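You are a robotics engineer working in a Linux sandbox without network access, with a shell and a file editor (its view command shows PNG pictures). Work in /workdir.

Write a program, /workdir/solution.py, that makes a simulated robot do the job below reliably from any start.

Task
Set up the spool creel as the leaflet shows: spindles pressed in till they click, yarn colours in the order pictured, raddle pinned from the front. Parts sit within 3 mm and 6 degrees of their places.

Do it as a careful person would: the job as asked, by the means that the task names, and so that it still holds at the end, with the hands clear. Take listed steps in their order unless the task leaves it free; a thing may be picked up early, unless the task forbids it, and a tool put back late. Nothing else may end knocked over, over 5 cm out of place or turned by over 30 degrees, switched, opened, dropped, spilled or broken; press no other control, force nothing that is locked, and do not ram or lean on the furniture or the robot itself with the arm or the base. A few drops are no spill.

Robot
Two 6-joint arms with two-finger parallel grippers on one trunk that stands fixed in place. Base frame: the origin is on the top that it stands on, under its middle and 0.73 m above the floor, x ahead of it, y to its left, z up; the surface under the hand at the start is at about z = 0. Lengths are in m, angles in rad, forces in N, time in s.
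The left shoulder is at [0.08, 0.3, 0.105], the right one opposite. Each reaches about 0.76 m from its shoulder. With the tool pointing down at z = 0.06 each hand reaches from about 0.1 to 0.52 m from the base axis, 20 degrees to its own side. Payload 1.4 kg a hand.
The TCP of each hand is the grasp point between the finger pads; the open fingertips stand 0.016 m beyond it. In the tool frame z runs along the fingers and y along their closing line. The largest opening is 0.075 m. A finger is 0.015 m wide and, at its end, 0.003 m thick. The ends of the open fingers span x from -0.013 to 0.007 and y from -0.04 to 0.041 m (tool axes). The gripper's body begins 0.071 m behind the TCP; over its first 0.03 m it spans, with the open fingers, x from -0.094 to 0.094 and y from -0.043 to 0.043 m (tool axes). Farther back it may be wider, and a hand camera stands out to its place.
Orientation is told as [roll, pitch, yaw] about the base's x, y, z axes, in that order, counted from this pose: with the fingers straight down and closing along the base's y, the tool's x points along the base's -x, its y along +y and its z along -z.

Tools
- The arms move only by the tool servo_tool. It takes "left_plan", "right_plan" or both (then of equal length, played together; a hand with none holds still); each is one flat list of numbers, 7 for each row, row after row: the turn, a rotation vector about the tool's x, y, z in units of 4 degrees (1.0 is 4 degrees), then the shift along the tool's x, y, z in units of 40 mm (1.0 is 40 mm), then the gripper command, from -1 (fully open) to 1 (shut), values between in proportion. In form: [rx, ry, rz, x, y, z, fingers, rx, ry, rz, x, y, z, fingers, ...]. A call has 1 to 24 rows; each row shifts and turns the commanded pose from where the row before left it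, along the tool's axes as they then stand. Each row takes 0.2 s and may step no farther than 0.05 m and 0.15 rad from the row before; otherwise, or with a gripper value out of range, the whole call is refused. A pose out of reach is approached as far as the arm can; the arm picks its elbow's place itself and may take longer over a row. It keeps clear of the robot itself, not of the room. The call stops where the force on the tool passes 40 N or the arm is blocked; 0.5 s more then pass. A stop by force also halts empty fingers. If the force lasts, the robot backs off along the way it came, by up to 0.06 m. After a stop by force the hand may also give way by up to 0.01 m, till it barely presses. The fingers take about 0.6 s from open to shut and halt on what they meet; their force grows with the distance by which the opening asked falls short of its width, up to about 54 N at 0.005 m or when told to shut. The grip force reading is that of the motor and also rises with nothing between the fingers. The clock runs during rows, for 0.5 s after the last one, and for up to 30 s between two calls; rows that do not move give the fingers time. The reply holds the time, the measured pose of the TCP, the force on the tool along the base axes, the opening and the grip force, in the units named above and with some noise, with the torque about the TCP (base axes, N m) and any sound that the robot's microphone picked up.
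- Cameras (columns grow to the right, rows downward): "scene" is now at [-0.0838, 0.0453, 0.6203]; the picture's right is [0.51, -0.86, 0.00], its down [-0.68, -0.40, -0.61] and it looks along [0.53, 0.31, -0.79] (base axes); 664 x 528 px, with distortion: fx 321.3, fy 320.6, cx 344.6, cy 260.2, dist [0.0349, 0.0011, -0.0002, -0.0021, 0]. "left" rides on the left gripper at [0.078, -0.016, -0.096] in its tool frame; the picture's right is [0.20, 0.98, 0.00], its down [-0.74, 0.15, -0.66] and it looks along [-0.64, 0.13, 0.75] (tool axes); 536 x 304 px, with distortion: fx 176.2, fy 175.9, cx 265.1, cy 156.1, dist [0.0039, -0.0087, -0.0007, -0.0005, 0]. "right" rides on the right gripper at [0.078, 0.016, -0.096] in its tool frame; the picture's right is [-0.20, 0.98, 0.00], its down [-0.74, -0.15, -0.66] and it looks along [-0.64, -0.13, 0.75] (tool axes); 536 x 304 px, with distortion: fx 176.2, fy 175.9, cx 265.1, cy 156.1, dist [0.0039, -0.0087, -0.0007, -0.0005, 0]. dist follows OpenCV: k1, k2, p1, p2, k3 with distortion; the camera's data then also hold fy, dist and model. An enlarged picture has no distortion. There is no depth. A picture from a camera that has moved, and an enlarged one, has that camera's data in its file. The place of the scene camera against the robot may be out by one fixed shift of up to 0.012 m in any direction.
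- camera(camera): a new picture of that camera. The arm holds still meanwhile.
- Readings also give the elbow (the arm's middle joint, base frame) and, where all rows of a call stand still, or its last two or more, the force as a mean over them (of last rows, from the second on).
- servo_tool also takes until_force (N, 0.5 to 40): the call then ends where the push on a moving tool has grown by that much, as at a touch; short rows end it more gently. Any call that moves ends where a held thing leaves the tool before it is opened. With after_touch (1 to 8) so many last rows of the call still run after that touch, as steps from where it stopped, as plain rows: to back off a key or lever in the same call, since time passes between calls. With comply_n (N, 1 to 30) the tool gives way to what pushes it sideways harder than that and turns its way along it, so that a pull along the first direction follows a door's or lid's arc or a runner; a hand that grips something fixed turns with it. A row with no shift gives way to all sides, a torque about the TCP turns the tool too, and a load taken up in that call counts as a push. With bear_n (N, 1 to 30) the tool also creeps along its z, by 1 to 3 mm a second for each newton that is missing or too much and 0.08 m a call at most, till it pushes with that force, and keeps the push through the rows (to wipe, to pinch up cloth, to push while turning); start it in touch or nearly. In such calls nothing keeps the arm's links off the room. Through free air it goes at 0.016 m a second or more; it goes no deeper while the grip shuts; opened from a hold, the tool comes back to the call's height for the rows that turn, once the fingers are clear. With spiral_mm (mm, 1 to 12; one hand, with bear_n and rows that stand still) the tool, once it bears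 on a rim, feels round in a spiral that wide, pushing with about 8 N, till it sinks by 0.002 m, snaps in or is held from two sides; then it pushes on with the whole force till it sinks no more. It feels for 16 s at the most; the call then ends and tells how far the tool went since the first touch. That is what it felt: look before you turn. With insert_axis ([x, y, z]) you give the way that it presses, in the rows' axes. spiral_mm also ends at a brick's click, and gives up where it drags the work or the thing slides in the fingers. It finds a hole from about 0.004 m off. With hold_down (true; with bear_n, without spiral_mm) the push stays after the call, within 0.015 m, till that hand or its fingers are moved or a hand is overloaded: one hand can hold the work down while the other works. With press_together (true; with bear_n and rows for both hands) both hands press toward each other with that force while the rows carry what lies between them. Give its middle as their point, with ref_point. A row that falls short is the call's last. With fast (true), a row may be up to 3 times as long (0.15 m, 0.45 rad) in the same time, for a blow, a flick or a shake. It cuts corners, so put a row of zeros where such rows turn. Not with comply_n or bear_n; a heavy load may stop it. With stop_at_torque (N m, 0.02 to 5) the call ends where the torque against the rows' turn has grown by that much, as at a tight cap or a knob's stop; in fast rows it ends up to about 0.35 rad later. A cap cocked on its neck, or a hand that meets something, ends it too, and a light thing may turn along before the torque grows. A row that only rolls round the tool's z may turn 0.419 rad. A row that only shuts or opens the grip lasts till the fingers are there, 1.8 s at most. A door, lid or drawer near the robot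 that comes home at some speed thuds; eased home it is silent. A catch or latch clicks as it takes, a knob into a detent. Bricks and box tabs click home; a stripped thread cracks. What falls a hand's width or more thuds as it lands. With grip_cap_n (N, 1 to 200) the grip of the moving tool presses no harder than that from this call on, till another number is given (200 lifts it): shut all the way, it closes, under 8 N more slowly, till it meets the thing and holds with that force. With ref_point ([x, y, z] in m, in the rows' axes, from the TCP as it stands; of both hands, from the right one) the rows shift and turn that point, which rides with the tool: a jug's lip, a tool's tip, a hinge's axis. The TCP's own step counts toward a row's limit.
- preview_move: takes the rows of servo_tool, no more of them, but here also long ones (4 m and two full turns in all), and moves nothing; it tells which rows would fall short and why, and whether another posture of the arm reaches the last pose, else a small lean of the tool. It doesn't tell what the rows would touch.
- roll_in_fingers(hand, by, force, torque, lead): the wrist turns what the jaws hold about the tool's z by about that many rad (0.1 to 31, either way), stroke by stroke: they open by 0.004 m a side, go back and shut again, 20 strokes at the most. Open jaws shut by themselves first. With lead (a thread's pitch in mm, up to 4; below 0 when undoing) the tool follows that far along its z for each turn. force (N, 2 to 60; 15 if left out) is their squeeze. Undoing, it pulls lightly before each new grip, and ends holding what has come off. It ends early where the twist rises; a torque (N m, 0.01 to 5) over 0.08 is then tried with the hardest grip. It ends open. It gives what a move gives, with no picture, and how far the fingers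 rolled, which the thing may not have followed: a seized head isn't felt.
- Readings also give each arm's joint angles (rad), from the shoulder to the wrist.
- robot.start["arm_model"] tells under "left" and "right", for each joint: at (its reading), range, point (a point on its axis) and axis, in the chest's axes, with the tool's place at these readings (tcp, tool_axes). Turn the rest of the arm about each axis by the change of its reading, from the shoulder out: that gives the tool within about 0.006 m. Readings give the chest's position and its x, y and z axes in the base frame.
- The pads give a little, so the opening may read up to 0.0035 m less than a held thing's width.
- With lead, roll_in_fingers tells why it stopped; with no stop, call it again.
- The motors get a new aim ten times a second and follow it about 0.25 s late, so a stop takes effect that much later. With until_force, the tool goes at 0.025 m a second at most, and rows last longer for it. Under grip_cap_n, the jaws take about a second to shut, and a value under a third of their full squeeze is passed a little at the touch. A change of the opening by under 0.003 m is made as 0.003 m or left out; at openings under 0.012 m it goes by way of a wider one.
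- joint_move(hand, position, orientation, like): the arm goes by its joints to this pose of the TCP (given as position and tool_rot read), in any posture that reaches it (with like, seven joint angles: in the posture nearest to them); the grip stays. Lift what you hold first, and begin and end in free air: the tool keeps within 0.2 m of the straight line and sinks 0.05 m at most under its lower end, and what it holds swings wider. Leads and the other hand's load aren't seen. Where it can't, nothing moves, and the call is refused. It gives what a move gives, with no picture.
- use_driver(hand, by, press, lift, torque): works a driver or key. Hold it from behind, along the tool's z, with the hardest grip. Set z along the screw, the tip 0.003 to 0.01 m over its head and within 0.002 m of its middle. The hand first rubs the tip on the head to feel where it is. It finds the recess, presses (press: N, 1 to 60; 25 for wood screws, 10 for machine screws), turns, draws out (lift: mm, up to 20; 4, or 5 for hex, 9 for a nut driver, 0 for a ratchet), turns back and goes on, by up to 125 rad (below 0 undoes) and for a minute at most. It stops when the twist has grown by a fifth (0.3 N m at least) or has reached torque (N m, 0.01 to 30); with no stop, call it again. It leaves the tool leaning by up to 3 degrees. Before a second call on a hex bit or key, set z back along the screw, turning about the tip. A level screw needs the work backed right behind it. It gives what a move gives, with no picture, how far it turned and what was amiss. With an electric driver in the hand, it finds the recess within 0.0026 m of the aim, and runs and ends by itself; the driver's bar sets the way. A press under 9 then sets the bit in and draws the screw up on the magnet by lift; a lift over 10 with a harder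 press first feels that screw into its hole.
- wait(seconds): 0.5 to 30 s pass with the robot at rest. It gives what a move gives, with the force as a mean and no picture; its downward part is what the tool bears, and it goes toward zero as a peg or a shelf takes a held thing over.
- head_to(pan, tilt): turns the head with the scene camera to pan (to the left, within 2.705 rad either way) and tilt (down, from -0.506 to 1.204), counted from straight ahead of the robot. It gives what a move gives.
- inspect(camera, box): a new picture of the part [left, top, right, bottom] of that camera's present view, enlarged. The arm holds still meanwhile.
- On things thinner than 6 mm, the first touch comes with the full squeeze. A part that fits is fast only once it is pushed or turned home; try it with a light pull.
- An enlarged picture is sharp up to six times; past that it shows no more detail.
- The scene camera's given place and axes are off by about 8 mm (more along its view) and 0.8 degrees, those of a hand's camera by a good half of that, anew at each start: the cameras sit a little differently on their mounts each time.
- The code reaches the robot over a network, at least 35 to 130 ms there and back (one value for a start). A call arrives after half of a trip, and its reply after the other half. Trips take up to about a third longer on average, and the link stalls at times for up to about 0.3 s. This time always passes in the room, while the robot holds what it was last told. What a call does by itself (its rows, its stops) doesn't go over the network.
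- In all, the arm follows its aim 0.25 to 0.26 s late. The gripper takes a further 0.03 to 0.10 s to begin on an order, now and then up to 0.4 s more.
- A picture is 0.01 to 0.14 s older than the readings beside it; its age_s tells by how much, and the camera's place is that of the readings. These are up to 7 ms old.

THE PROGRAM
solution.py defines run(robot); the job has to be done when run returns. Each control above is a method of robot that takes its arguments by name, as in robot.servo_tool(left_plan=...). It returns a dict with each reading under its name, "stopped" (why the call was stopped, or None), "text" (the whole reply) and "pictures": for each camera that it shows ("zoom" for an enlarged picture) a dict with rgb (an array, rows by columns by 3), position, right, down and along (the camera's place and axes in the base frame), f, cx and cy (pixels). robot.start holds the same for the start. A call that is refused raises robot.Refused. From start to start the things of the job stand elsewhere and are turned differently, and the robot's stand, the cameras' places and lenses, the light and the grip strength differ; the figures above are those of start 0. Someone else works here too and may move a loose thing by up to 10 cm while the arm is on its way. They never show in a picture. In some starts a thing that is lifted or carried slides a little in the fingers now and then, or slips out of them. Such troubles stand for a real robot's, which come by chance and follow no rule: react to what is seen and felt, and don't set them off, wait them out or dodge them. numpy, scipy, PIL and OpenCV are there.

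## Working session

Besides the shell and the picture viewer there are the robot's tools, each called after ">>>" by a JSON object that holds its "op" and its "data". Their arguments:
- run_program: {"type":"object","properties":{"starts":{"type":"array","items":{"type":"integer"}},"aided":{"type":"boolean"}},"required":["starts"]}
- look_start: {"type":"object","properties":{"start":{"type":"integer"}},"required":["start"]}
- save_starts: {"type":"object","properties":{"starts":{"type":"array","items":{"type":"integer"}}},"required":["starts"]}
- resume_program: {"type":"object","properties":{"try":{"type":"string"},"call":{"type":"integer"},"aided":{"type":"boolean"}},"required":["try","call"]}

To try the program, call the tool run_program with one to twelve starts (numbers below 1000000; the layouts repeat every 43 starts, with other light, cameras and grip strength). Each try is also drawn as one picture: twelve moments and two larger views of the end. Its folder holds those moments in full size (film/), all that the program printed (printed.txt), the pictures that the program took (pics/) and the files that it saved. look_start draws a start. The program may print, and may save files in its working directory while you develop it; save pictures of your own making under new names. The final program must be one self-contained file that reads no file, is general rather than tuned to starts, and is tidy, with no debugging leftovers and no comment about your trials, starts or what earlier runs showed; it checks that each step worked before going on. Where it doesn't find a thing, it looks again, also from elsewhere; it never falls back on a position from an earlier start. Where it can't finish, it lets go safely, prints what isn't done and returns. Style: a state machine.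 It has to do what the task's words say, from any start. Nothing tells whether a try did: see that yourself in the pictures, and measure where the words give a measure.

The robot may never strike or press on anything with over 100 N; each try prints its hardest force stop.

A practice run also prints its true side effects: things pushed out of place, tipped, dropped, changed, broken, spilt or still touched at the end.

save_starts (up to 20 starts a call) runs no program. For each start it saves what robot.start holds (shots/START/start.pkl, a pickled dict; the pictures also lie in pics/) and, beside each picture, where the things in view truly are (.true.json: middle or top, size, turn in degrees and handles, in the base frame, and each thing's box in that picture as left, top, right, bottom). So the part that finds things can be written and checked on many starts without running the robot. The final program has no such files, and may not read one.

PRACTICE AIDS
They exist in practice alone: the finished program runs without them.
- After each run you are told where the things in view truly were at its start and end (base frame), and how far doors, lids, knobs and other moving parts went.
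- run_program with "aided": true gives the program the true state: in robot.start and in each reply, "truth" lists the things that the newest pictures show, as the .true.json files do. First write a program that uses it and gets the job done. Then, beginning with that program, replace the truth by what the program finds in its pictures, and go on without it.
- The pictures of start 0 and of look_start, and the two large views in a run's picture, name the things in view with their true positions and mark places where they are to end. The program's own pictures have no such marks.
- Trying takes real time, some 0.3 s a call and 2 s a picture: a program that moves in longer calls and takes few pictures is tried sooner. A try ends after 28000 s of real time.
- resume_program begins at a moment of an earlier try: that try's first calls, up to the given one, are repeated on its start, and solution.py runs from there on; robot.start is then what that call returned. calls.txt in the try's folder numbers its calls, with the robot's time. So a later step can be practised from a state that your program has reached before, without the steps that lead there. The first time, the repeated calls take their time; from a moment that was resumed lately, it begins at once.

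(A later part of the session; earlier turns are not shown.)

```bash
cd /workdir; cat src/h_find.py
```

```text
# ----------------------------------------------------------------------------------------------
# Finding things whose place is not known
# ----------------------------------------------------------------------------------------------

DIRECTIONS = 12


def edge_strengths(rgb):
    """How clear an edge is at each pixel, and the angle of its normal."""
    xx = xy = yy = level = 0
    for channel in cv2.split(rgb):
        smooth = cv2.GaussianBlur(channel.astype(np.float32), (0, 0), 0.6)
        across, down = (cv2.Sobel(smooth, -1, *order, scale=0.25) for order in ((1, 0), (0, 1)))
        xx, xy, yy, level = xx + across * across, xy + across * down, yy + down * down, level + smooth / 3
    slope = np.sqrt((xx + yy + np.hypot(xx - yy, 2 * xy)) / 2) / (level + 50)
    return np.dstack([np.clip((slope - 0.04) / 0.14, 0, 1), np.arctan2(2 * xy, xx - yy) / 2])


def edge_maps(rgb):
    """For each direction, how much more clearly than round about an edge runs near each pixel."""
    clear, angle = cv2.split(in_bands(edge_strengths, rgb))
    maps = np.zeros((DIRECTIONS, *np.add(clear.shape, 2)), np.int8)
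    for k in range(DIRECTIONS):
        near = cv2.dilate(clear * np.exp(-8 * np.sin(angle - k * np.pi / DIRECTIONS) ** 2), np.ones((3, 3)))
        maps[k, 1:-1, 1:-1] = 100 * (near - 0.6 * cv2.GaussianBlur(near, (0, 0), 6))
    return maps


def in_bands(function, rows):
    """Applies a function to a long array bit by bit, which spares memory."""
    return np.concatenate([function(band) for band in np.array_split(rows, 12)])


def table_grid(centre, radius, step):
    """A square of points on the table, row by row."""
    ticks = np.arange(-int(radius / step), int(radius / step) + 1) * step
    return np.stack(np.meshgrid(centre[0] + ticks, centre[1] + ticks, [0.0], indexing="ij"), -1)[:, :, 0]


def tint(colours, table):
    """Redness, blueness and lightness of colours, counted from the table's."""
    red, green, blue = np.moveaxis(np.log((colours + np.float32(4)) / np.float32(table + 4)), -1, 0)
    return np.stack([red - green, blue - green, (red + green) / 2], -1)


def tint_miss(seen, wanted):
    """How far tints are from the nearest wanted one, where 1 is as far as light and shade can take them."""
    least = np.float32(np.inf)
    for one in np.float32(wanted):
        weights = np.float32([1, 0.7, 0.22]) / (0.1 + 0.25 * norm(one[:2]))
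        least = np.minimum(least, np.square(seen - one) @ np.square(weights))
    return np.sqrt(least)


def yarn_of(seen):
    return min(YARNS, key=lambda name: tint_miss(seen, [YARNS[name]]))


class Scan:
    """Searches a view, round about a point of the table, for things that rest on a level."""

    def __init__(self, room, camera, view, centre, radius):
        self.room, self.camera, self.view, self.centre, self.radius = room, camera, view, centre, radius
        self.edges, self.likeness = {}, {}
        points = table_grid(centre, max(radius, 0.2), 0.015).reshape(-1, 3)
        colours = view.sample(view.project(points[room.shows(view, points)]))
        wooden = colours[(colours[:, 0] > 1.1 * colours[:, 1]) & (colours[:, 1] > 1.25 * colours[:, 2])]
        self.table = np.median(wooden, 0) if len(wooden) else view.rgb.mean((0, 1))

    def tints_at(self, points):
        return tint(self.view.sample(self.view.project(points)), self.table)

    def tints_of(self, thing, skip=()):
        points = apply(thing.pose, thing.kind.core)
        shown = self.room.shows(self.view, points, [thing, *skip])
        return self.tints_at(points[shown] if shown.any() else points)

    def suits(self, thing, skip=()):
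        """A weight from 0.4 to 1 for how well the view's colours at a thing suit it."""
        wanted = [YARNS[thing.colour]] if thing.colour else thing.kind.tints
        return min(1, 0.4 + (tint_miss(self.tints_of(thing, skip), wanted) < 1).mean())

    def scores(self, kind, placed, offsets):
        """How well a kind's edges and colours meet those in the view, for a pose shifted by each of the offsets."""
        view, back = self.view, inverse(self.view.eye)
        depth = apply(back @ placed, kind.middle)[2]
        points, tangents = visible_edges(None, kind.shape, back @ placed, most=70)
        if depth < 0.05 or len(points) < 12:
            return np.zeros(len(offsets))
        scale = 0.5 ** (max(0, round(2 * np.log2(view.f * kind.grain / depth / 3))) / 2)
        if (scale, kind) not in self.likeness:
            small = cv2.resize(view.rgb, None, fx=scale, fy=scale, interpolation=cv2.INTER_AREA)
            self.edges[scale] = self.edges[scale] if scale in self.edges else edge_maps(small)
            self.likeness = {key: image for key, image in self.likeness.items() if key[1] is kind}
            self.likeness[scale, kind] = np.pad(in_bands(lambda band: np.exp(-tint_miss(tint(band, self.table), kind.tints) ** 2), small), 1)

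        def cells(points):
            x, y, z = (apply(back @ placed, points).T[:, None] + (offsets @ back[:3, :3].T).T[..., None]).astype(np.float32)
            z = view.f * scale / np.maximum(z, 0.02)
            return tuple(np.clip(v * z + (middle + 0.5) * scale + 1, 0, size - 1).astype(int)
                         for v, middle, size in zip((y, x), view.centre[::-1], self.edges[scale].shape[1:]))

        _, normals = edge_normals(view, back @ placed, points, tangents)
        directions = np.round(np.arctan2(normals[:, 1], normals[:, 0]) * DIRECTIONS / np.pi).astype(int) % DIRECTIONS
        return self.edges[scale][(directions, *cells(points))].mean(1) / 100 * np.sqrt(self.likeness[scale, kind][cells(kind.core[:24])].mean(1))

    def guesses(self, kind):
        """Poses at which a kind may rest, on the table or on the base, the likeliest first."""
        found, grid = [], table_grid(self.centre, self.radius, kind.grain)
        on_board = np.zeros(grid.shape[:2], bool)
        for board in self.room.of(BOARD) if kind in PARTS else ():
            on_board = (np.abs(apply(inverse(board.pose), grid)[..., :2]) < BOARD.shape.high[:2]).all(-1)
        for rest, raised in itertools.product(kind.rests, np.unique(on_board)):
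            rest = shifted(rest, EZ * BOARD_TOP * raised)
            middle = apply(rest, kind.middle)
            reach = norm(apply(rest, kind.corners)[:, :2] - middle[:2], 1).max()
            alike = cv2.medianBlur(np.uint8(tint_miss(self.tints_at(grid + EZ * middle[2]), kind.tints) < 0.8), 3)
            spots = grid[(cv2.dilate(alike, np.ones((5, 5))) > 0) & (grid[..., 0] > -0.1) & (on_board == raised)]
            spots = spots[self.room.shows(self.view, spots + EZ * middle[2]) | (reach > 0.1)]
            cells = np.unique(np.round(spots / max(0.08, 2 * reach)), axis=0, return_inverse=True)[1].ravel()
            upright = abs(rest[2, 2]) > 0.8
            period = 2 * np.pi / (len(kind.turns) if upright else 1)
            count = 1 if upright and kind.round else int(period * reach / kind.grain / 1.2)
            for yaw, cell in itertools.product(np.arange(count) * period / count, np.unique(cells)):
                if kind not in (BOARD, LEAFLET, BLOCK) or abs(wrapped(yaw)) < 0.8:
                    here = spots[cells == cell]
                    placed = pose(here.mean(0), turn(EZ * yaw)) @ shifted(rest, -middle * (1, 1, 0))
                    scores = self.scores(kind, placed, here - here.mean(0))
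                    found += [(scores[k], shifted(placed, here[k] - here.mean(0))) for k in np.argsort(-scores)[:6]]
        chosen = []
        for score, placed in sorted(found, key=lambda entry: -entry[0])[:1000]:
            near = [other for other in chosen if norm(apply(placed, kind.middle) - apply(other, kind.middle)) < 0.025]
            if score > 0.15 and len(near) < 2 and len(chosen) < 40 and not any(kind.alike(placed, other, 2 * kind.grain) for other in near):
                chosen.append(placed)
        return chosen

    def confirm(self, kind, guess, base=None, old=None):
        """Fits a kind near a guess; returns the thing and how well it shows. old is a thing that it may be."""
        thing, room = Thing(kind, guess), self.room
        thing.sit_in(base)
        family = [other for other in room.things if old and old in (other, other.base)]
        if room.crowded(thing, 0.006, family):
            return thing, 0.0
        shift = 0.002 if base else kind.grain
        spreads = sliding(thing, shift, 2 * shift / norm(kind.corners[-1] - kind.middle))
        sight = Sight(room, self.camera, [self.view], {thing: spreads}, marks=[], steady=bool(room.things), unseen=family).run()
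        thing.pose = sight.state(sight.fit.x)[1][thing]
        thing.colour = yarn_of(np.median(self.tints_of(thing, family), 0)) if kind is SPOOL else None
        from_behind = kind is LEAFLET and apply(inverse(thing.pose), self.view.eye[:3, 3])[0] > -0.1
        if room.crowded(thing, 0.002, family) or sight.share(thing) < 0.4 or from_behind:
            return thing, 0.0
        return thing, sight.support[thing] * self.suits(thing, family)

    def find(self, kind, most, old=None):
        """Yields up to so many things of a kind, those that show best first, each one after the last is in the room."""
        slots = [(base.pose @ slot, base) for base in self.room.things for part, slot in base.slots if part is kind]
        for guesses in (slots, None):
            if guesses is None and most > 0:
                guesses = [(guess, None) for guess in self.guesses(kind)]
            while guesses and most > 0:
                rated = sorted((self.confirm(kind, guess, base, old) for guess, base in guesses), key=lambda entry: -entry[1])
                thing, rating = rated[0]
                trace_found(thing, rating)  #DEV
                if rating < (0.55 if thing.base or old else 0.68 if kind in PARTS else 0.62):
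                    break
                yield thing
                most -= 1
                guesses = [(other.pose, other.base) for other, rating in rated[1:] if rating > 0.4]

    def read_leaflet(self, leaflet):
        """The yarn colours that the leaflet's view from above has at the base's holes, or None."""
        angles = np.arange(12) * np.pi / 6
        discs = on_leaflet((HOLES[:, None] + 0.015 * np.c_[np.cos(angles), np.sin(angles)]).reshape(-1, 2))
        margin = on_leaflet(np.c_[np.full(9, 0.13), np.linspace(-0.15, 0.15, 9)])
        points = apply(leaflet.pose, np.vstack([discs, margin]))
        if not self.room.shows(self.view, points, [leaflet]).all():
            return None
        tints = self.tints_at(points)
        printed = np.median(tints[:len(discs)].reshape(len(HOLES), -1, 3), 1) - np.median(tints[len(discs):], 0)
        real = PAPER + printed * (1.45, 1.45, 1.1)
        colours = [yarn_of(one) for one in real]
        note('leaflet', colours, tint_miss(real, SPOOL.tints))  #DEV
        return colours if len(set(colours)) == len(HOLES) and tint_miss(real, SPOOL.tints).max() < 1.5 else None


class Clutter:
    """How near points are to whatever stands on the table and is no part of the kit, and where the table was seen bare."""

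    STEP, LEVELS = 0.01, 24

    def __init__(self, scan):
        room, view = scan.room, scan.view
        scan.edges.clear()
        grid = table_grid((0.9, 0), 1.0, self.STEP)[:100]
        columns = (grid[:, :, None] + np.outer(np.arange(self.LEVELS) * self.STEP, EZ)).reshape(-1, 3)
        strange = cv2.dilate(in_bands(lambda band: self.unlike_table(tint(band, scan.table)), view.smooth), np.ones((9, 9)))
        solid = in_bands(lambda points: (view.sample(view.project(points), strange) > 0) & room.shows(view, points), columns)
        solid = np.cumprod(solid.reshape(-1, self.LEVELS), 1) > 0
        feet = grid.reshape(-1, 3)
        bare = ~solid[:, 0] & room.shows(view, feet, room.things)
        solid[(feet[:, 0] < 0.1) | ~solid[:, 2]] = False
        for arm in room.arms:
            solid[norm(feet - arm.stand[:3, 3], 1) < 0.13] = False
        for thing in room.things:
            near = thing.kind.shape.distance(apply(inverse(thing.pose), feet)) < 0.025
            solid[near], bare[near] = False, True
        solid[0, 0] = True
        self.origin = grid[0, 0]
        self.distances = ndimage.distance_transform_edt(~solid.reshape(*grid.shape[:2], -1)) * self.STEP
        self.bare = ndimage.distance_transform_edt(ndimage.binary_closing(bare.reshape(grid.shape[:2]))) * self.STEP

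    @staticmethod
    def unlike_table(tints):
        contrast = cv2.morphologyEx(tints[..., 2], cv2.MORPH_GRADIENT, np.ones((3, 3)))
        return np.uint8((norm(tints[..., :2], -1) > 0.25) | (contrast > 0.25))

    def cells(self, points):
        return np.clip(np.round((points - self.origin) / self.STEP).astype(int), 0, np.array(self.distances.shape) - 1)

    def distance(self, points):
        cells = self.cells(points)
        return self.distances[tuple(cells.T)] + norm(points - self.origin - cells * self.STEP, 1) - self.STEP

    def bare_round(self, points):
        return self.bare[tuple(self.cells(points).T[:2])]
```

```bash
cd /workdir; cat src/k_job.py
```

```text
# ----------------------------------------------------------------------------------------------
# Keeping track of where everything is
# ----------------------------------------------------------------------------------------------

READY = np.array([0, -0.1, 0.03, 1.2, 0, 0])
KIT_RADIUS = 0.65


class Workshop:
    """The robot and what it knows of its table."""

    def __init__(self, robot):
        self.arms = [Arm(robot, "left"), Arm(robot, "right")]
        self.head, self.room = Head(robot), Room(self.arms)
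        self.hands = {arm: Hand(self.room, arm) for arm in self.arms}
        self.board = self.first_place = self.colours = None
        self.unseen = np.zeros((0, 3))

    def unfold(self):
        """Lifts both hands over all that stands on the table and swings them out of the head's view."""
        for arm in self.arms:
            arm.sweep(READY, np.r_[arm.parked[0], READY[1:]], arm.parked)

    def park(self, arm):
        if not arm.is_parked:
            self.hands[arm].travel(arm.parked)

    def use(self, arm):
        """Makes room for an arm, sees to it that its errors are known, and returns its hand."""
        for other in self.arms:
            if other is not arm:
                self.park(other)
        if not arm.calibrated:
            self.calibrate(arm)
        return self.hands[arm]

    def calibrate(self, arm):
        """Learns an arm's errors from pictures of the known things, taken in several postures."""
        local = apply(inverse(self.board.pose), arm.stand[:3, 3])
        towards = apply(self.board.pose, (0, np.clip(local[1], -0.25, 0), 0)) - arm.stand[:3, 3]
        ahead = np.array([np.arctan2(towards[1], towards[0]), 0, 0, 0, 0, 0]) + (norm(towards) > 0.5) * np.array([0, 0.2, 0, -0.4, 0, 0])
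        postures = [(0, -0.1, 0.05, 1.2, 0, 0), (0.2, 0.25, -0.2, 0.9, -0.4, 0.7), (-0.2, 0, 0.1, 0.9, 0.4, -0.7),
                    (0, -0.3, 0.1, 1.2, 0, 0.3), (0.3, -0.2, 0, 1.3, 0, -0.3), (-0.3, -0.2, 0, 1.3, 0, 0)]
        good, fingers = 0, False
        for q in ahead + postures:
            while self.room.clearance(arm, q[None], WIDEST)[0] < FAR - 0.002 and q[1] > -0.5:
                q[1] -= 0.1
            self.hands[arm].travel(q)
            fingers = fingers or arm.fit_fingers(arm.picture(arm.size * (0.24, 0.3), arm.size * (0.75, 0.8)))
            sight = Sight(self.room, arm, [arm.picture()], marks=self.room.things).run()
            if sight.agrees():
                sight.keep()
                good += 1
            if good == 3:
                arm.calibrated = True
                return
        arm.covariance = arm.covariance + arm.first_covariance
        raise Lost(self.board)

    def find_board(self):
        """Searches the head's view for the base, from which everything else is then measured."""
        view = self.head.mosaic(3)
        self.room.things += itertools.islice(Scan(self.room, self.head, view, (0.3, 0), 0.8).find(BOARD, 1), 1)
        for self.board in self.room.things:
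            Sight(self.room, self.head, [view], {self.board: sliding(self.board, 0.005, 0.02)}).run().keep()
            self.forget_table()
            scan = self.review(self.head, view, self.board.middle, KIT_RADIUS)
            others = {thing: sliding(thing, 0.002, 0.02) for thing in self.room.things if thing is not self.board and not thing.base}
            Sight(self.room, self.head, [view], others, marks=[self.board]).run().keep()
            self.room.clutter, self.first_place = Clutter(scan), self.board.middle
            return True
        return False

    def forget_table(self):
        """Counts all of the table round the base that an arm can work on as not seen yet."""
        points = table_grid(self.board.middle, KIT_RADIUS, 0.03).reshape(-1, 3)
        away = np.min([norm(points - arm.stand[:3, 3], 1) for arm in self.arms], 0)
        behind = apply(inverse(self.board.pose), points)[:, 0] > 0.35
        self.unseen = points[(away > 0.08) & (away < 0.68) & (points[:, 0] > -0.03) & ~behind] + EZ * 0.03

    def review(self, camera, view, centre, radius, doubted=None):
        """Brings what is known of a part of the table up to date from a view. doubted is a thing that may have moved."""
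        room = self.room
        standing = [thing for thing in room.things if not any(thing is arm.held for arm in self.arms)]
        sight = Sight(room, camera, [view], marks=[thing for thing in standing if not doubted or doubted not in (thing, thing.base)]).run()
        if sight.agrees():
            sight.keep()
        scan = Scan(room, camera, view, centre, radius)
        for thing in standing:
            if thing is doubted or (sight.misses(thing) and not thing.home and norm(thing.middle[:2] - centre[:2]) < radius + 0.1):
                self.follow(thing, scan)
        for kind, count in KIT.items():
            if kind in PARTS or not room.clutter or kind is LEAFLET:
                for thing in scan.find(kind, count - len(room.of(kind))):
                    room.things.append(thing)
        for leaflet in room.of(LEAFLET):
            self.colours = self.colours or scan.read_leaflet(leaflet)
        seen = room.shows(view, self.unseen, room.things) & (np.abs(self.unseen - centre)[:, :2].max(1) < radius)
        self.unseen = self.unseen[~seen]
        return scan

    def follow(self, thing, scan):
        """Finds a thing anew that doesn't show at its place; a part that isn't near is forgotten."""
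        found, rating = scan.confirm(thing.kind, thing.pose, thing.base, thing)
        if rating < 0.6 and thing.kind in FIXTURES:
            found = next(scan.find(thing.kind, 1, thing), thing)
        if rating >= 0.6 or thing.kind in FIXTURES:
            thing.pose = found.pose
        else:
            self.room.things.remove(thing)

    def relocate(self, fixture):
        """Finds a fixture that has been moved, with the head's camera or else with a hand's."""
        before = fixture.pose
        for arm in self.arms:
            self.park(arm)
            arm.covariance = arm.covariance + 0.02 * arm.first_covariance
        self.review(self.head, self.head.mosaic(3), fixture.middle, 0.2, fixture)
        if fixture.pose is before and any(arm.calibrated for arm in self.arms):
            self.look_at(fixture.middle)

    def make_room(self, need, bearable, near):
        """Slides the base a little aside, by a spool near a point, if the cost need() isn't bearable; tells whether it did."""
        room, board = self.room, self.board
        start, now, options = board.pose, need(), []
        for distance, angle in itertools.product((0.02, 0.04), range(0, 360, 30)) if now > bearable else ():
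            shift = turn(EZ * angle * DEG) @ EX * distance
            board.pose = shifted(start, shift)
            if room.space_round(board) > 0.006 and norm(board.middle - self.first_place) < 0.043:
                options.append((need(), shift))
        board.pose = start
        cost, shift = min(options, key=lambda option: option[0], default=(now, None))
        spools = sorted((spool for spool in room.of(SPOOL) if spool.home), key=lambda spool: norm(spool.middle - near))
        if cost > now - 1 or not spools:
            return False
        hold, spool = min(((room.hold_to_slide(spool, shift), spool) for spool in spools[:3]), key=lambda choice: choice[0].cost)
        note('CHOOSE', 'shift by ' + spool.name, hold.arm.name, describe(hold.grasp), 'cost %.1f' % hold.cost, 'via%.0f,%.0f:%.1f>%.1f' % (*shift[:2] * 1000, now, cost))  #DEV
        if hold.cost < np.inf:
            self.use(hold.arm).drag(spool, hold, shift)
        return hold.cost < np.inf

    def examine(self, seat):
        """Looks at the part in a seat from its side; tells whether it is home."""
        for arm in self.nearest_arms(seat.part.middle):
            if len(self.room.side_views(arm, seat.part)):
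                hand = self.use(arm)
                for q in self.room.side_views(arm, seat.part)[:6:2]:
                    if self.room.way(arm, q, arm.opening):
                        hand.travel(q)
                        home = hand.check_seated(seat)
                        if home is not None:
                            return home
        raise Lost(seat.part)

    def nearest_arms(self, target):
        """The arms that are free to look at a point, the handiest first."""
        busy = [arm for arm in self.arms if arm.held]
        return busy or sorted(self.arms, key=lambda arm: norm(target - arm.stand[:3, 3]) - 0.1 * arm.calibrated + 0.15 * arm.is_parked)

    def look_at(self, target, radius=0.2):
        """Reviews the table round a point with a hand's camera; tells whether one could get there."""
        for arm in self.nearest_arms(target):
            if len(self.room.viewpoints(arm, target, 0.3)):
                hand = self.use(arm)
                for q in self.room.viewpoints(arm, target, 0.3)[:3]:
                    if self.room.way(arm, q, arm.opening):
                        hand.travel(q)
                        self.review(arm, arm.mosaic(2), target, radius)
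                        return True
        return False

    def look_further(self, wanted):
        """Looks at the unseen part of the table that is most wanted; tells whether there was one.

        wanted gives a weight for each of some points.
        """
        weights = (norm(self.unseen[:, None] - self.unseen, -1) < 0.12) @ wanted(self.unseen)
        if weights.max(initial=0) < 3:
            return False
        target = self.unseen[weights.argmax()]
        self.unseen = self.unseen[norm(self.unseen - target, 1) > 0.05]
        if not self.look_at(target):
            self.unseen = self.unseen[norm(self.unseen - target, 1) > 0.1]
        return True


# ----------------------------------------------------------------------------------------------
# The job: a state machine. Each state is a method that returns the next state.
# ----------------------------------------------------------------------------------------------

PATIENCE = 8


class Job:
    def __init__(self, robot):
        self.robot, self.shop = robot, Workshop(robot)
        self.room = self.shop.room
        self.steps = []
        self.seat = self.part = self.hold = self.stopover = self.lost = None
        self.stop = self.setbacks = self.checks = 0

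    @property
    def seats(self):
        return [seat for step in self.steps for seat in step]

    @property
    def hand(self):
        return self.shop.hands[self.hold.arm]

    @property
    def holding(self):
        return self.hold is not None and self.hold.arm.held is not None

    def run(self, state):
        while state:
            trace_state(self, state)  #DEV
            try:
                state = state()
            except (Setback, self.robot.Refused) as trouble:
                state = self.note_setback(trouble, state)

    def note_setback(self, trouble, state):
        print(f"Setback in '{state.__name__}': {trouble}")
        note('SETBACK', state.__name__, trouble)  #DEV
        self.setbacks += 1
        self.lost = getattr(trouble, "thing", self.lost)
        if self.seat:
            self.seat.setbacks += 1
        if state in (self.give_up, self.finish):
            return self.report
        if self.setbacks > 5 * PATIENCE or (self.seat.setbacks if self.seat else self.setbacks) > PATIENCE:
            return self.give_up
        return self.recover if self.shop.board else self.survey

    def survey(self):
        """Finds the kit with the head's camera, turning the head until the base is in view."""
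        shop = self.shop
        shop.unfold()
        for pan in (None, 0.0, 0.8, -0.8):
            if pan is not None:
                shop.head.turn_to(pan, 0.95)
            if shop.find_board():
                return self.look_round
        return self.give_up

    def look_round(self):
        """Looks into the corners near the parts that were hidden from the head, and reads the leaflet."""
        shop = self.shop
        middles = np.array([thing.middle for thing in self.room.things if thing.kind in PARTS or thing is shop.board])
        if shop.look_further(lambda points: 1.0 * (norm(points[:, None] - middles, -1).min(1, initial=1) < 0.2)):
            return self.look_round
        if not shop.colours:
            leaflets = [apply(leaflet.pose, on_leaflet(np.zeros((1, 2)))[0]) for leaflet in self.room.of(LEAFLET)]
            shop.look_at(leaflets[0] if leaflets else apply(shop.board.pose, (0.2, 0, 0.05)), 0.3)
        if not shop.colours:
            raise Setback("the leaflet can't be read")
        self.steps = seats_as_pictured(self.room, shop.colours)
        return self.choose

    def choose(self):
        """Takes up the next seat of the leaflet's first step that isn't done."""
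        waiting = next(filter(None, ([seat for seat in step if not seat.done] for step in self.steps)), None)
        if not waiting:
            self.seat = None
            return self.check_all
        self.seat = min(waiting, key=lambda seat: seat.setbacks)
        if self.seat.part:
            return self.examine
        if not any(map(self.seat.takes, self.room.things)):
            return self.search
        return self.make_room if self.seat.kind is PIN else self.plan

    def make_room(self):
        """Slides the base aside where a pin's seat is too near an arm's foot for the hand."""
        pin = next(filter(self.seat.takes, self.room.things))

        def need():
            return max(self.room.least_cost(PIN, lambda arm, grasp: seat.hold(arm, pin, grasp)[0]) for seat in self.steps[-1] if not seat.part)

        if self.seat.setbacks < PATIENCE // 2 and self.shop.make_room(need, 7.5, self.seat.pose()[:3, 3]):
            self.seat.setbacks += 1
            return self.make_room
        return self.plan

    def search(self):
        """Looks for a part for the seat: where it was last, then from the head, then all over the table."""
        shop = self.shop

        def found():
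            return any(map(self.seat.takes, self.room.things))

        last = self.part.middle * (1, 1, 0) if self.part and self.seat.takes(self.part) else None
        if last is not None and shop.look_at(last + EZ * 0.03) and found():
            return self.choose
        for arm in shop.arms:
            shop.park(arm)
        shop.review(shop.head, shop.head.mosaic(3), shop.board.middle, KIT_RADIUS)
        hidden = shop.unseen
        shop.forget_table()
        centre = last if last is not None else hidden.mean(0) if len(hidden) else shop.board.middle
        while not found() and shop.look_further(lambda points: 1 / (0.5 + 2 * norm(points - centre, 1))):
            pass
        if not found():
            self.seat.setbacks += PATIENCE // 2
            raise Setback(f"no part for the {self.seat.name} is to be found")
        return self.choose

    def plan(self):
        """Chooses the part, the arm and the grasp. A pin is first pushed some way out of its block where that helps."""
        seat = self.seat
        parts = sorted(filter(seat.takes, self.room.things), key=lambda part: norm(part.middle - seat.pose()[:3, 3]))[:4]
        cost, self.part, self.hold, self.stopover = cheapest_route(seat, parts)
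        for pin in parts:
            if cost > 5 and pin.base and pin.base.kind is BLOCK:
                with pin.supposed_at(pushed_out(pin)):
                    helps = cheapest_route(seat, [pin]).cost < cost - 1
                if helps and (hold := self.room.best_push(pin, FROM_BEHIND, behind(pin, self.room))).cost < np.inf:
                    self.part, self.hold = pin, hold
                    return self.push_out
        if cost == np.inf:
            raise Setback(f"no grasp gets a part to the {seat.name}")
        note('CHOOSE', seat.name, self.hold.arm.name, describe(self.hold.grasp), 'cost %.1f' % cost, 'via' if self.stopover else '')  #DEV
        return self.reach

    def push_out(self):
        """Pushes a pin from behind, so that its head stands clear of the block."""
        hand, pin = self.shop.use(self.hold.arm), self.part
        note('CHOOSE', 'push-out', self.hold.arm.name, describe(self.hold.grasp), 'cost %.1f' % self.hold.cost, 'via')  #DEV
        hand.travel(hand.arm.joints(shifted(self.hold.tool, behind(pin, self.room).way)), 0)
        hand.push_out(pin, inverse(behind(pin, self.room).pose) @ self.hold.tool, pushed_out(pin))
        return self.plan

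    def reach(self):
        """Brings the open fingers before the part and measures it from there."""
        hold, part = self.hold, self.part
        hand = self.shop.use(hold.arm)
        part.pose = hold.tool @ inverse(hold.grasp.tool)
        hold.arm.trouble[self.seat, [grasp is hold.grasp for grasp in part.kind.grasps].index(True)] += 0.5
        hand.travel(hold.arm.joints(hold.tool @ pose(-EZ * STANDOFF)), hold.grasp.width + SLACK)
        hand.size_up(part)
        if self.room.hold(hold.arm, part, hold.grasp, source_of(part, self.room), True).cost == np.inf:
            raise Setback(f"there is no room for the fingers at the {part.name}")
        return self.grasp

    def grasp(self):
        self.hand.grasp(self.part, self.hold.grasp, source_of(self.part, self.room))
        return self.set_down if self.stopover else self.carry

    def carry(self):
        """Takes the part, as it now sits in the fingers, to just before its seat."""
        arm, seat = self.hold.arm, self.seat
        hold, self.stop = seat.hold(arm, self.part, self.hold.grasp, arm.grip)
        if hold.cost == np.inf:
            return self.set_down
        seat.board.slots = [(seat.kind, seat.spot)]
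        seat.spin = seat.spin @ pose(rotation=(inverse(seat.pose()) @ hold.tool @ arm.grip)[:3, :3])
        self.hand.travel(arm.joints(shifted(hold.tool, seat.place(self.stop).way)))
        return self.insert

    def insert(self):
        self.hand.insert(self.seat, self.stop)
        return self.release

    def release(self):
        """Lets go of the part in its seat and checks that it stays home."""
        seat, part = self.seat, self.part
        part.sit_in(seat.board)
        self.hand.let_go(self.hold.grasp.width + part.kind.release)
        if part.kind.pushes:
            return self.examine
        part.home = bool(self.hand.check_seated(seat))
        return self.choose

    def push(self):
        """Pushes a part that is part way in its seat home with the fingertips."""
        seat, place = self.seat, self.seat.place(0)
        self.hold = self.room.best_push(seat.part, seat.kind.pushes, place)
        if self.hold.cost == np.inf:
            raise Setback(f"the fingertips can't get at the {seat.name}")
        note('PUSH', seat.name, self.hold.arm.name, describe(self.hold.grasp), 'cost %.1f' % self.hold.cost)  #DEV
        hand = self.shop.use(self.hold.arm)
        hand.travel(hand.arm.joints(shifted(self.hold.tool, 0.7 * place.way)), 0)
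        hand.push_home(seat, inverse(place.pose) @ self.hold.tool, min(0.004 + 0.001 * seat.setbacks, 0.007))
        return self.examine if seat.setbacks % 3 else self.choose

    def examine(self):
        """Checks from the side whether the part in the seat is home, and sees to it if it isn't."""
        seat = self.seat
        self.part = seat.part
        self.part.home = self.shop.examine(seat)
        if self.part.home:
            return self.choose
        seat.setbacks += 1
        return self.give_up if seat.setbacks > PATIENCE else self.push if seat.kind.pushes else self.plan

    def set_down(self):
        """Puts the held part on the table, from where it is taken anew."""
        arm, grasp = self.hold.arm, self.hold.grasp
        places = ([self.stopover] if self.stopover else []) + stopovers(self.part, self.room)
        holds = ((self.room.hold_over(arm, self.part, grasp, place, arm.grip), place) for place in places)
        hold, place = next(((hold, place) for hold, place in holds if hold.cost < 6), (None, None))
        self.stopover = None
        if not hold:
            raise Setback(f"there is no place to put the {self.part.name} down")
        self.hand.travel(arm.joints(shifted(hold.tool, place.way)))
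        self.hand.set_down(hold.tool @ arm.grip, grasp.width + SLACK)
        return self.choose if self.seat.setbacks <= PATIENCE else self.finish

    def recover(self):
        """Gets the hand clear, finds out what it holds and where a lost thing is, and goes on from there."""
        shop, lost, self.lost = self.shop, self.lost, None
        for hand in shop.hands.values():
            slipped = hand.get_clear()
            lost = slipped or lost
        if lost and lost.kind in PARTS and not lost.home:
            lost.sit_in(None)
            self.room.things[:] = [thing for thing in self.room.things if thing is not lost]
        if lost:
            shop.look_at(lost.middle * (1, 1, 0) + EZ * 0.03) if lost.kind in PARTS else shop.relocate(lost)
        if self.holding:
            self.hand.check_grip()
            return self.carry if self.seat.setbacks % 3 and not self.stopover else self.set_down
        return self.choose if self.steps else self.look_round

    def check_all(self):
        """Parks the arms and checks from the head that every part is still in its seat."""
        shop = self.shop
        for arm in shop.arms:
            shop.park(arm)
        sight = Sight(self.room, shop.head, [shop.head.picture_of(shop.board.corners(), 0.12)], marks=self.room.things).run()
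        note('CHECK', {seat.name: (round(sight.support.get(seat.part, 0), 2), round(sight.share(seat.part), 1)) for seat in self.seats})  #DEV
        return self.finish

    def give_up(self):
        """Puts down what is held."""
        if self.holding:
            self.seat.setbacks += PATIENCE
            self.hand.get_clear()
        if self.holding:
            self.set_down()
        return self.finish

    def finish(self):
        for arm in self.shop.arms:
            if not arm.held:
                self.shop.park(arm)
        return self.report

    def report(self):
        missing = [seat.name for seat in self.seats if not seat.done] if self.steps else ["all of it"]
        print("Not done: " + ", ".join(missing) if missing else "The creel is set up.")


def run(robot):
    job = Job(robot)
    job.run(job.survey)
```

```bash
cd /workdir; cat src/j_skills.py
```

```text
# ----------------------------------------------------------------------------------------------
# Handling one part with one arm
# ----------------------------------------------------------------------------------------------

FIRM_GRIP = np.array([0.001, 0.0003, 0.001, 0.005, 0.015, 0.005])
LOOSE_GRIP = np.array([0.004, 0.0005, 0.004, 0.01, 0.08, 0.02])
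SLIPPED_GRIP = np.array([0.008, 0.0005, 0.012, 0.015, 0.25, 0.03])


class Hand:
    """The skills of an arm that is guided by its own camera. refuge is the last pose at which it was clear."""

    def __init__(self, room, arm):
        self.room, self.arm, self.refuge = room, arm, None

    def travel(self, goal, opening=None):
        arm = self.arm
        opening = arm.asked if opening is None else opening
        way = self.room.way(arm, goal, arm.opening if arm.held else max(opening, arm.opening))
        if way is None:
            raise Setback("there is no clear way")
        self.refuge = None
        arm.sweep(*way, opening=opening)
        self.refuge = arm.tool()

    def get_clear(self):
        """Backs out of whatever the hand has got into; returns the part that has left its fingers, if one has."""
        arm, slipped = self.arm, None
        if arm.held:
            arm.set_fingers(0, free=False)
            if arm.opening < 0.003:
                slipped, arm.held = arm.held, None
        refuge, self.refuge = self.refuge, None
        if refuge is not None and norm(gap(arm.tool(), refuge)[:3]) > 0.004:
            arm.back_off(refuge, 0.005)
        return slipped

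    def views(self, close):
        return [self.arm.picture(), self.arm.picture_of(close)]

    def measure(self, part, shifts, near=()):
        """Measures a part that stands or lies up to about so far from its known place, and those near it."""
        views = self.views(part.corners())
        for shift in shifts:
            loose = {thing: sliding(thing, shift, min(20 * shift, 0.15)) for thing in (part, *near)}
            sight = Sight(self.room, self.arm, views, loose).run()
            missed = [thing for thing in near if sight.misses(thing)] if sight.sees(part) else [part]
            if not missed:
                sight.keep()
                return sight
        raise Lost(missed[0])

    def size_up(self, part):
        """Measures a part and its neighbours before the fingers go between them."""
        near = [thing for thing in self.room.things
                if thing is not part and thing.kind in PARTS and not thing.base and norm(thing.middle - part.middle) < 0.16]
        self.measure(part, (0.003, 0.01), near)

    def sight_of(self, board, views, loose, grip=None):
        """Fits views of the base and of things on it. Where they fit badly, the things have given more or the base has slid."""
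        given = {thing: 6 * spreads for thing, spreads in loose.items() if thing.home}
        best, judged = Sight(self.room, self.arm, views, loose, grip, [board]).run(), [board, *given]
        for wider in (given, {board: sliding(board, 0.002, 0.016)}, {board: sliding(board, 0.008, 0.05)}):
            if wider and any(best.count.get(thing, 0) >= 40 and best.mean_support([thing]) < 0.65 for thing in judged):
                other = Sight(self.room, self.arm, views, {**wider, **loose, **wider}, grip, [board]).run()
                best = other if other.mean_support(judged) > best.mean_support(judged) + 0.06 else best
        if best.misses(board) and best.mean_support(judged) < 0.5:
            raise Lost(board)
        return best

    def check_grip(self, close=None, loose=None, board=None):
        """Measures how the held part sits in the fingers, along with the things on the base that it is to meet."""
        arm, part, loose = self.arm, self.arm.held, loose or {}
        if arm.opening < 0.003:
            raise Lost(part)
        views = self.views(part.corners() if close is None else close)
        for grip in (FIRM_GRIP, LOOSE_GRIP, SLIPPED_GRIP):
            sight = self.sight_of(board, views, loose, grip) if board else Sight(self.room, arm, views, loose, grip).run()
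            if sight.sees(part):
                return sight.keep()
        raise Setback(f"the {part.name} doesn't show in the fingers")

    def close_on(self, part, tool, width):
        """From the standoff, closes the fingers on a part; returns how far it lay from where they were to have it."""
        arm = self.arm
        arm.settle(part.pose @ tool @ pose(-EZ * 0.022), within=0.002, calls=2)
        self.measure(part, (0.001, 0.004))
        for _ in range(4):
            arm.settle(part.pose @ tool, PAD, 0.001, calls=3)
            self.measure(part, (0.001, 0.004))
            miss = gap(pose(PAD), inverse(arm.tool()) @ part.pose @ tool @ pose(PAD))
            if norm(miss[:3]) < 0.0015 and norm(miss[3:]) < 0.03:
                break
        note('pre-close', miss * 1000, part.local[:3, 3] * 1000 if part.base else '')  #DEV
        arm.set_fingers(0, free=False, grip_cap_n=part.kind.squeeze)
        if not -0.005 < arm.opening - width < 0.002:
            self.let_go(width + SLACK)
            raise Lost(part)
        return miss

    def drag(self, spool, hold, shift):
        """Slides the base over the table by a spool on it."""
        arm, board, width = self.arm, spool.base, hold.grasp.width
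        tool = inverse(spool.pose) @ hold.tool
        self.travel(arm.joints(hold.tool @ pose(-EZ * STANDOFF)), width + SLACK)
        self.measure(spool, (0.003, 0.01))
        self.close_on(spool, tool, width)
        before, self.refuge = arm.tool(), None
        try:
            arm.haul(shift)
        finally:
            board.pose = shifted(board.pose, (arm.tool() - before)[:3, 3] * (0.8, 0.8, 0))
            self.let_go(width + SLACK)
        self.measure(board, (0.005, 0.015))

    def push_out(self, pin, tool, goal):
        """Pushes a pin from behind with the shut fingers to a pose farther out of its block."""
        arm, placed = self.arm, inverse(pin.base.pose) @ goal
        for _ in range(2):
            arm.settle(pin.pose @ pose(-EZ * 0.007) @ tool, PAD, 0.001, calls=3)
            self.measure(pin, (0.001, 0.004))
        arm.slide(pin.base.pose @ placed @ pose(EZ * 0.003) @ tool, 0.002, free=False)
        arm.back_off(self.refuge)
        pin.local = placed
        self.measure(pin, (0.003, 0.006))
        note('pushed out', depth_in_block(pin) * 1000)  #DEV
        if pin.local[0, 3] > placed[0, 3] + 0.003:
            raise Setback("the pin doesn't slide in its block")

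    def grasp(self, part, grasp, source):
        """From the standoff, takes the part out of its place."""
        arm, tool = self.arm, grasp.tool
        miss = self.close_on(part, tool, grasp.width)
        part.sit_in(None)
        arm.held, arm.grip = part, nudged(pose(PAD), miss * (1, 0, 1, 0, 1, 0)) @ pose(-PAD) @ inverse(tool)
        g0 = arm.grip  #DEV
        self.refuge = shifted(arm.tool(), source.way)
        if arm.slide(self.refuge, 0.005)["stopped"]:
            raise Setback(f"the {part.name} doesn't come free")
        arm.settle(self.refuge, PAD, 0.003, 0.1, 2)
        self.check_grip()
        note('grip off', gap(g0, arm.grip) * 1000, 'w', arm.opening * 1000)  #DEV

    def let_go(self, opening):
        """Opens the fingers and backs them off."""
        self.arm.set_fingers(opening)
        self.arm.held, self.refuge = None, self.arm.tool() @ pose(-EZ * STANDOFF)
        self.arm.back_off(self.refuge)

    def set_down(self, goal, opening):
        """Lowers the held part onto the table at a pose and lets go of it."""
        arm, part = self.arm, self.arm.held
        self.check_grip()
        arm.settle(shifted(goal, EZ * 0.005) @ inverse(arm.grip), part.kind.middle @ arm.grip[:3, :3].T + arm.grip[:3, 3], 0.002)
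        arm.slide(shifted(arm.tool(), -EZ * 0.008), 0.002, free=False)
        arm.relax()
        self.let_go(opening)
        part.pose = shifted(goal, -EZ * part.kind.shape.lowest(goal))
        self.measure(part, (0.003, 0.01))

    def offset(self, goal):
        """Where the held part's feet are, in the frame of its goal."""
        part = self.arm.held
        return apply(inverse(goal) @ part.pose, part.kind.feet) - part.kind.feet

    def hover(self, seat, height, within, aside=(0, 0)):
        """Holds the part at a height over its seat, by sight."""
        arm, part = self.arm, self.arm.held
        for _ in range(4):
            arm.settle(seat.pose() @ pose((*aside, height)) @ inverse(arm.grip), arm.grip[:3, 3], within,
                       0.005 if len(part.kind.feet) > 1 else 0.015, 4)
            self.watch(seat)
            if norm(self.offset(seat.pose())[:, :2] - aside, 1).max() < 1.5 * within:
                return

    def watch(self, seat):
        part = self.arm.held
        close = apply(part.pose, part.kind.corners.clip((-0.02, -0.08, 0), (0.02, 0.08, 0.03)))
        self.check_grip(np.vstack([close, apply(seat.pose(), [EZ * part.kind.mouths[0]])]), seat.loose(), seat.board)
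        note('   at', (self.offset(seat.pose()) * 1000).ravel(), gap(np.eye(4), inverse(seat.pose()) @ part.pose)[3:] / DEG, 'F', self.arm.force)  #DEV

    def stir(self, seat, first, last):
        """Works the held part down from one height over its seat to another, and looks where it has got to."""
        arm, now = self.arm, self.offset(seat.pose())[:, 2].mean()
        arm.stir(seat.pose(), arm.grip[:3, 3], first - now, last - now, arm.held.kind.stir)
        self.watch(seat)
        return self.offset(seat.pose())[:, 2].max()

    def enter(self, seat, mouth):
        """Brings the part through a mouth, which it meets at that height over its seat.

        The camera judges distance least well, so the attempts spread along its line of sight.
        """
        arm, kind = self.arm, self.arm.held.kind
        ray = unit(-apply(inverse(seat.pose()), arm.eye()[:3, 3])[:2])
        for attempt, farther in enumerate((0, 1, -1, 2, 0, -2, 1, -1)):
            self.hover(seat, mouth + 0.003, 0.0007, 0.0013 * farther * ray)
            above = self.stir(seat, mouth + 0.001, mouth - kind.lead - 0.004) - mouth
            note('RES', kind.name, attempt, 'above %.1f' % (above * 1000), 'IN' if above < -kind.lead - 0.0015 else 'OUT')  #DEV
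            if above < -kind.lead - 0.0015:
                return
            arm.slide(shifted(arm.tool(), seat.pose()[:3, 2] * 0.005), 0.003)
        raise Setback(f"the {arm.held.name} doesn't go in")

    def insert(self, seat, stop):
        """From above its seat, puts the held part in and presses it on to the stop where it is let go."""
        arm, kind = self.arm, self.arm.held.kind
        self.watch(seat)
        arm.clicked = False
        for mouth in kind.mouths:
            self.enter(seat, mouth)
        if kind.pushes:
            return self.work_in(seat, stop)
        goal = seat.pose()
        end = shifted(arm.tool(), -goal[:3, 2] * self.offset(goal)[:, 2].mean())
        arm.slide(end, 0.005, free=False)
        if not arm.clicked:
            arm.press(end, arm.grip[:3, 3], -goal[:3, 2], kind.push)
        arm.relax()
        if kind is SPINDLE and arm.clicked:
            return
        self.watch(seat)
        if kind is SPINDLE or self.offset(seat.pose())[:, 2].max() > 0.006:
            raise Setback(f"the {arm.held.name} doesn't go home")

    def work_in(self, seat, stop):
        """Works a part that its hole already guides on toward a stop. It is held lightly, so that it can line up."""
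        self.arm.set_fingers(0, free=False, grip_cap_n=10)
        out, stalls = self.offset(seat.pose())[:, 2].max(), 0
        while out > stop + 0.0015 and stalls < 2:
            self.hover(seat, out, 0.001)
            before, out = out, self.stir(seat, out, max(out - 0.008, stop - 0.002))
            stalls += out > before - 0.003
            note('WORK', '%.1f -> %.1f' % (before * 1000, out * 1000))  #DEV
        self.arm.relax()

    def push_home(self, seat, tool, beyond):
        """Pushes a part that is part way in with the shut fingers; tool is their pose on it once it is home.

        What it sits in gives a little, so the fingers go somewhat beyond, and ease off slowly lest it spring back.
        """
        arm, out = self.arm, apply(inverse(seat.pose()), seat.part.pose[:3, 3])[2]
        for _ in range(2):
            arm.settle(seat.pose() @ pose(EZ * (out + 0.008)) @ tool, PAD, 0.001, calls=3)
            self.sight_of(seat.board, self.views(seat.part.corners()), seat.loose()).keep()
        home = seat.pose()
        now = (inverse(home) @ arm.tool() @ inverse(tool))[2, 3]
        arm.stir(home, apply(inverse(tool), seat.kind.corners[-1] * EZ), out + 0.002 - now, -beyond - now, seat.kind.stir)
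        note('   pushed', (inverse(home) @ arm.tool() @ inverse(tool))[:3, 3] * 1000, 'F', arm.force)  #DEV
        arm.slide(home @ pose(EZ * 0.006) @ tool, 0.0008, free=False)
        arm.back_off(self.refuge)

    def check_seated(self, seat):
        """Measures the part that has been let go in a seat; returns whether it is home, or None if it doesn't show."""
        part, kind, home = seat.part, seat.kind, seat.pose()
        views, along = self.views(apply(home, np.vstack([kind.corners, kind.corners + EZ * 0.01]))), np.abs(home[:3, 2]).round()
        trace_check(self, seat, views)  #DEV
        scan, rated = Scan(self.room, self.arm, views[0], home[:3, 3], 0.2), []
        for out, shift in ((0, 0.0007), (0.005, 0.001), (0.01, 0.001), (0.015, 0.001), (0.02, 0.001), (0, 0.004)):
            if shift > 0.001 and any(rating > 0.45 for rating, _, _ in rated):
                break
            part.pose = guess = home @ pose(EZ * out)
            spreads = np.r_[np.maximum(shift, 0.0025 * along), 15 * shift * (1 - kind.round * along)]
            sight = self.sight_of(seat.board, views, {part: spreads, **seat.loose()})
            part.pose = sight.state(sight.fit.x)[1][part]
            if sight.sees(part) and apply(inverse(home), part.pose[:3, 3])[2] > -0.003:
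                rated.append((sight.close_support[part] * scan.suits(part), guess, sight))
                note('   hyp', out, '%.2f %.2f' % (sight.close_support[part], scan.suits(part)), apply(inverse(home), part.pose[:3, 3]) * 1000)  #DEV
                if rated[-1][0] > 0.7:
                    break
        rating, part.pose, sight = max(rated, key=lambda entry: entry[0], default=(0, home, None))
        if rating < 0.3:
            return None
        sight.keep()
        miss = apply(inverse(seat.pose()) @ part.pose, kind.feet) - kind.feet
        note('FINAL', part.name, '%.2f' % rating, miss.ravel() * 1000, gap(seat.pose(), part.pose)[3:] / DEG)  #DEV
        upright = angle_between(part.pose[:3, 2], seat.pose()[:3, 2]) < 5 * DEG
        return upright and np.abs(miss[:, :2]).max() < 0.003 and miss[:, 2].max() < kind.play + 0.0002 * min(seat.setbacks, 4) * bool(kind.pushes)
```

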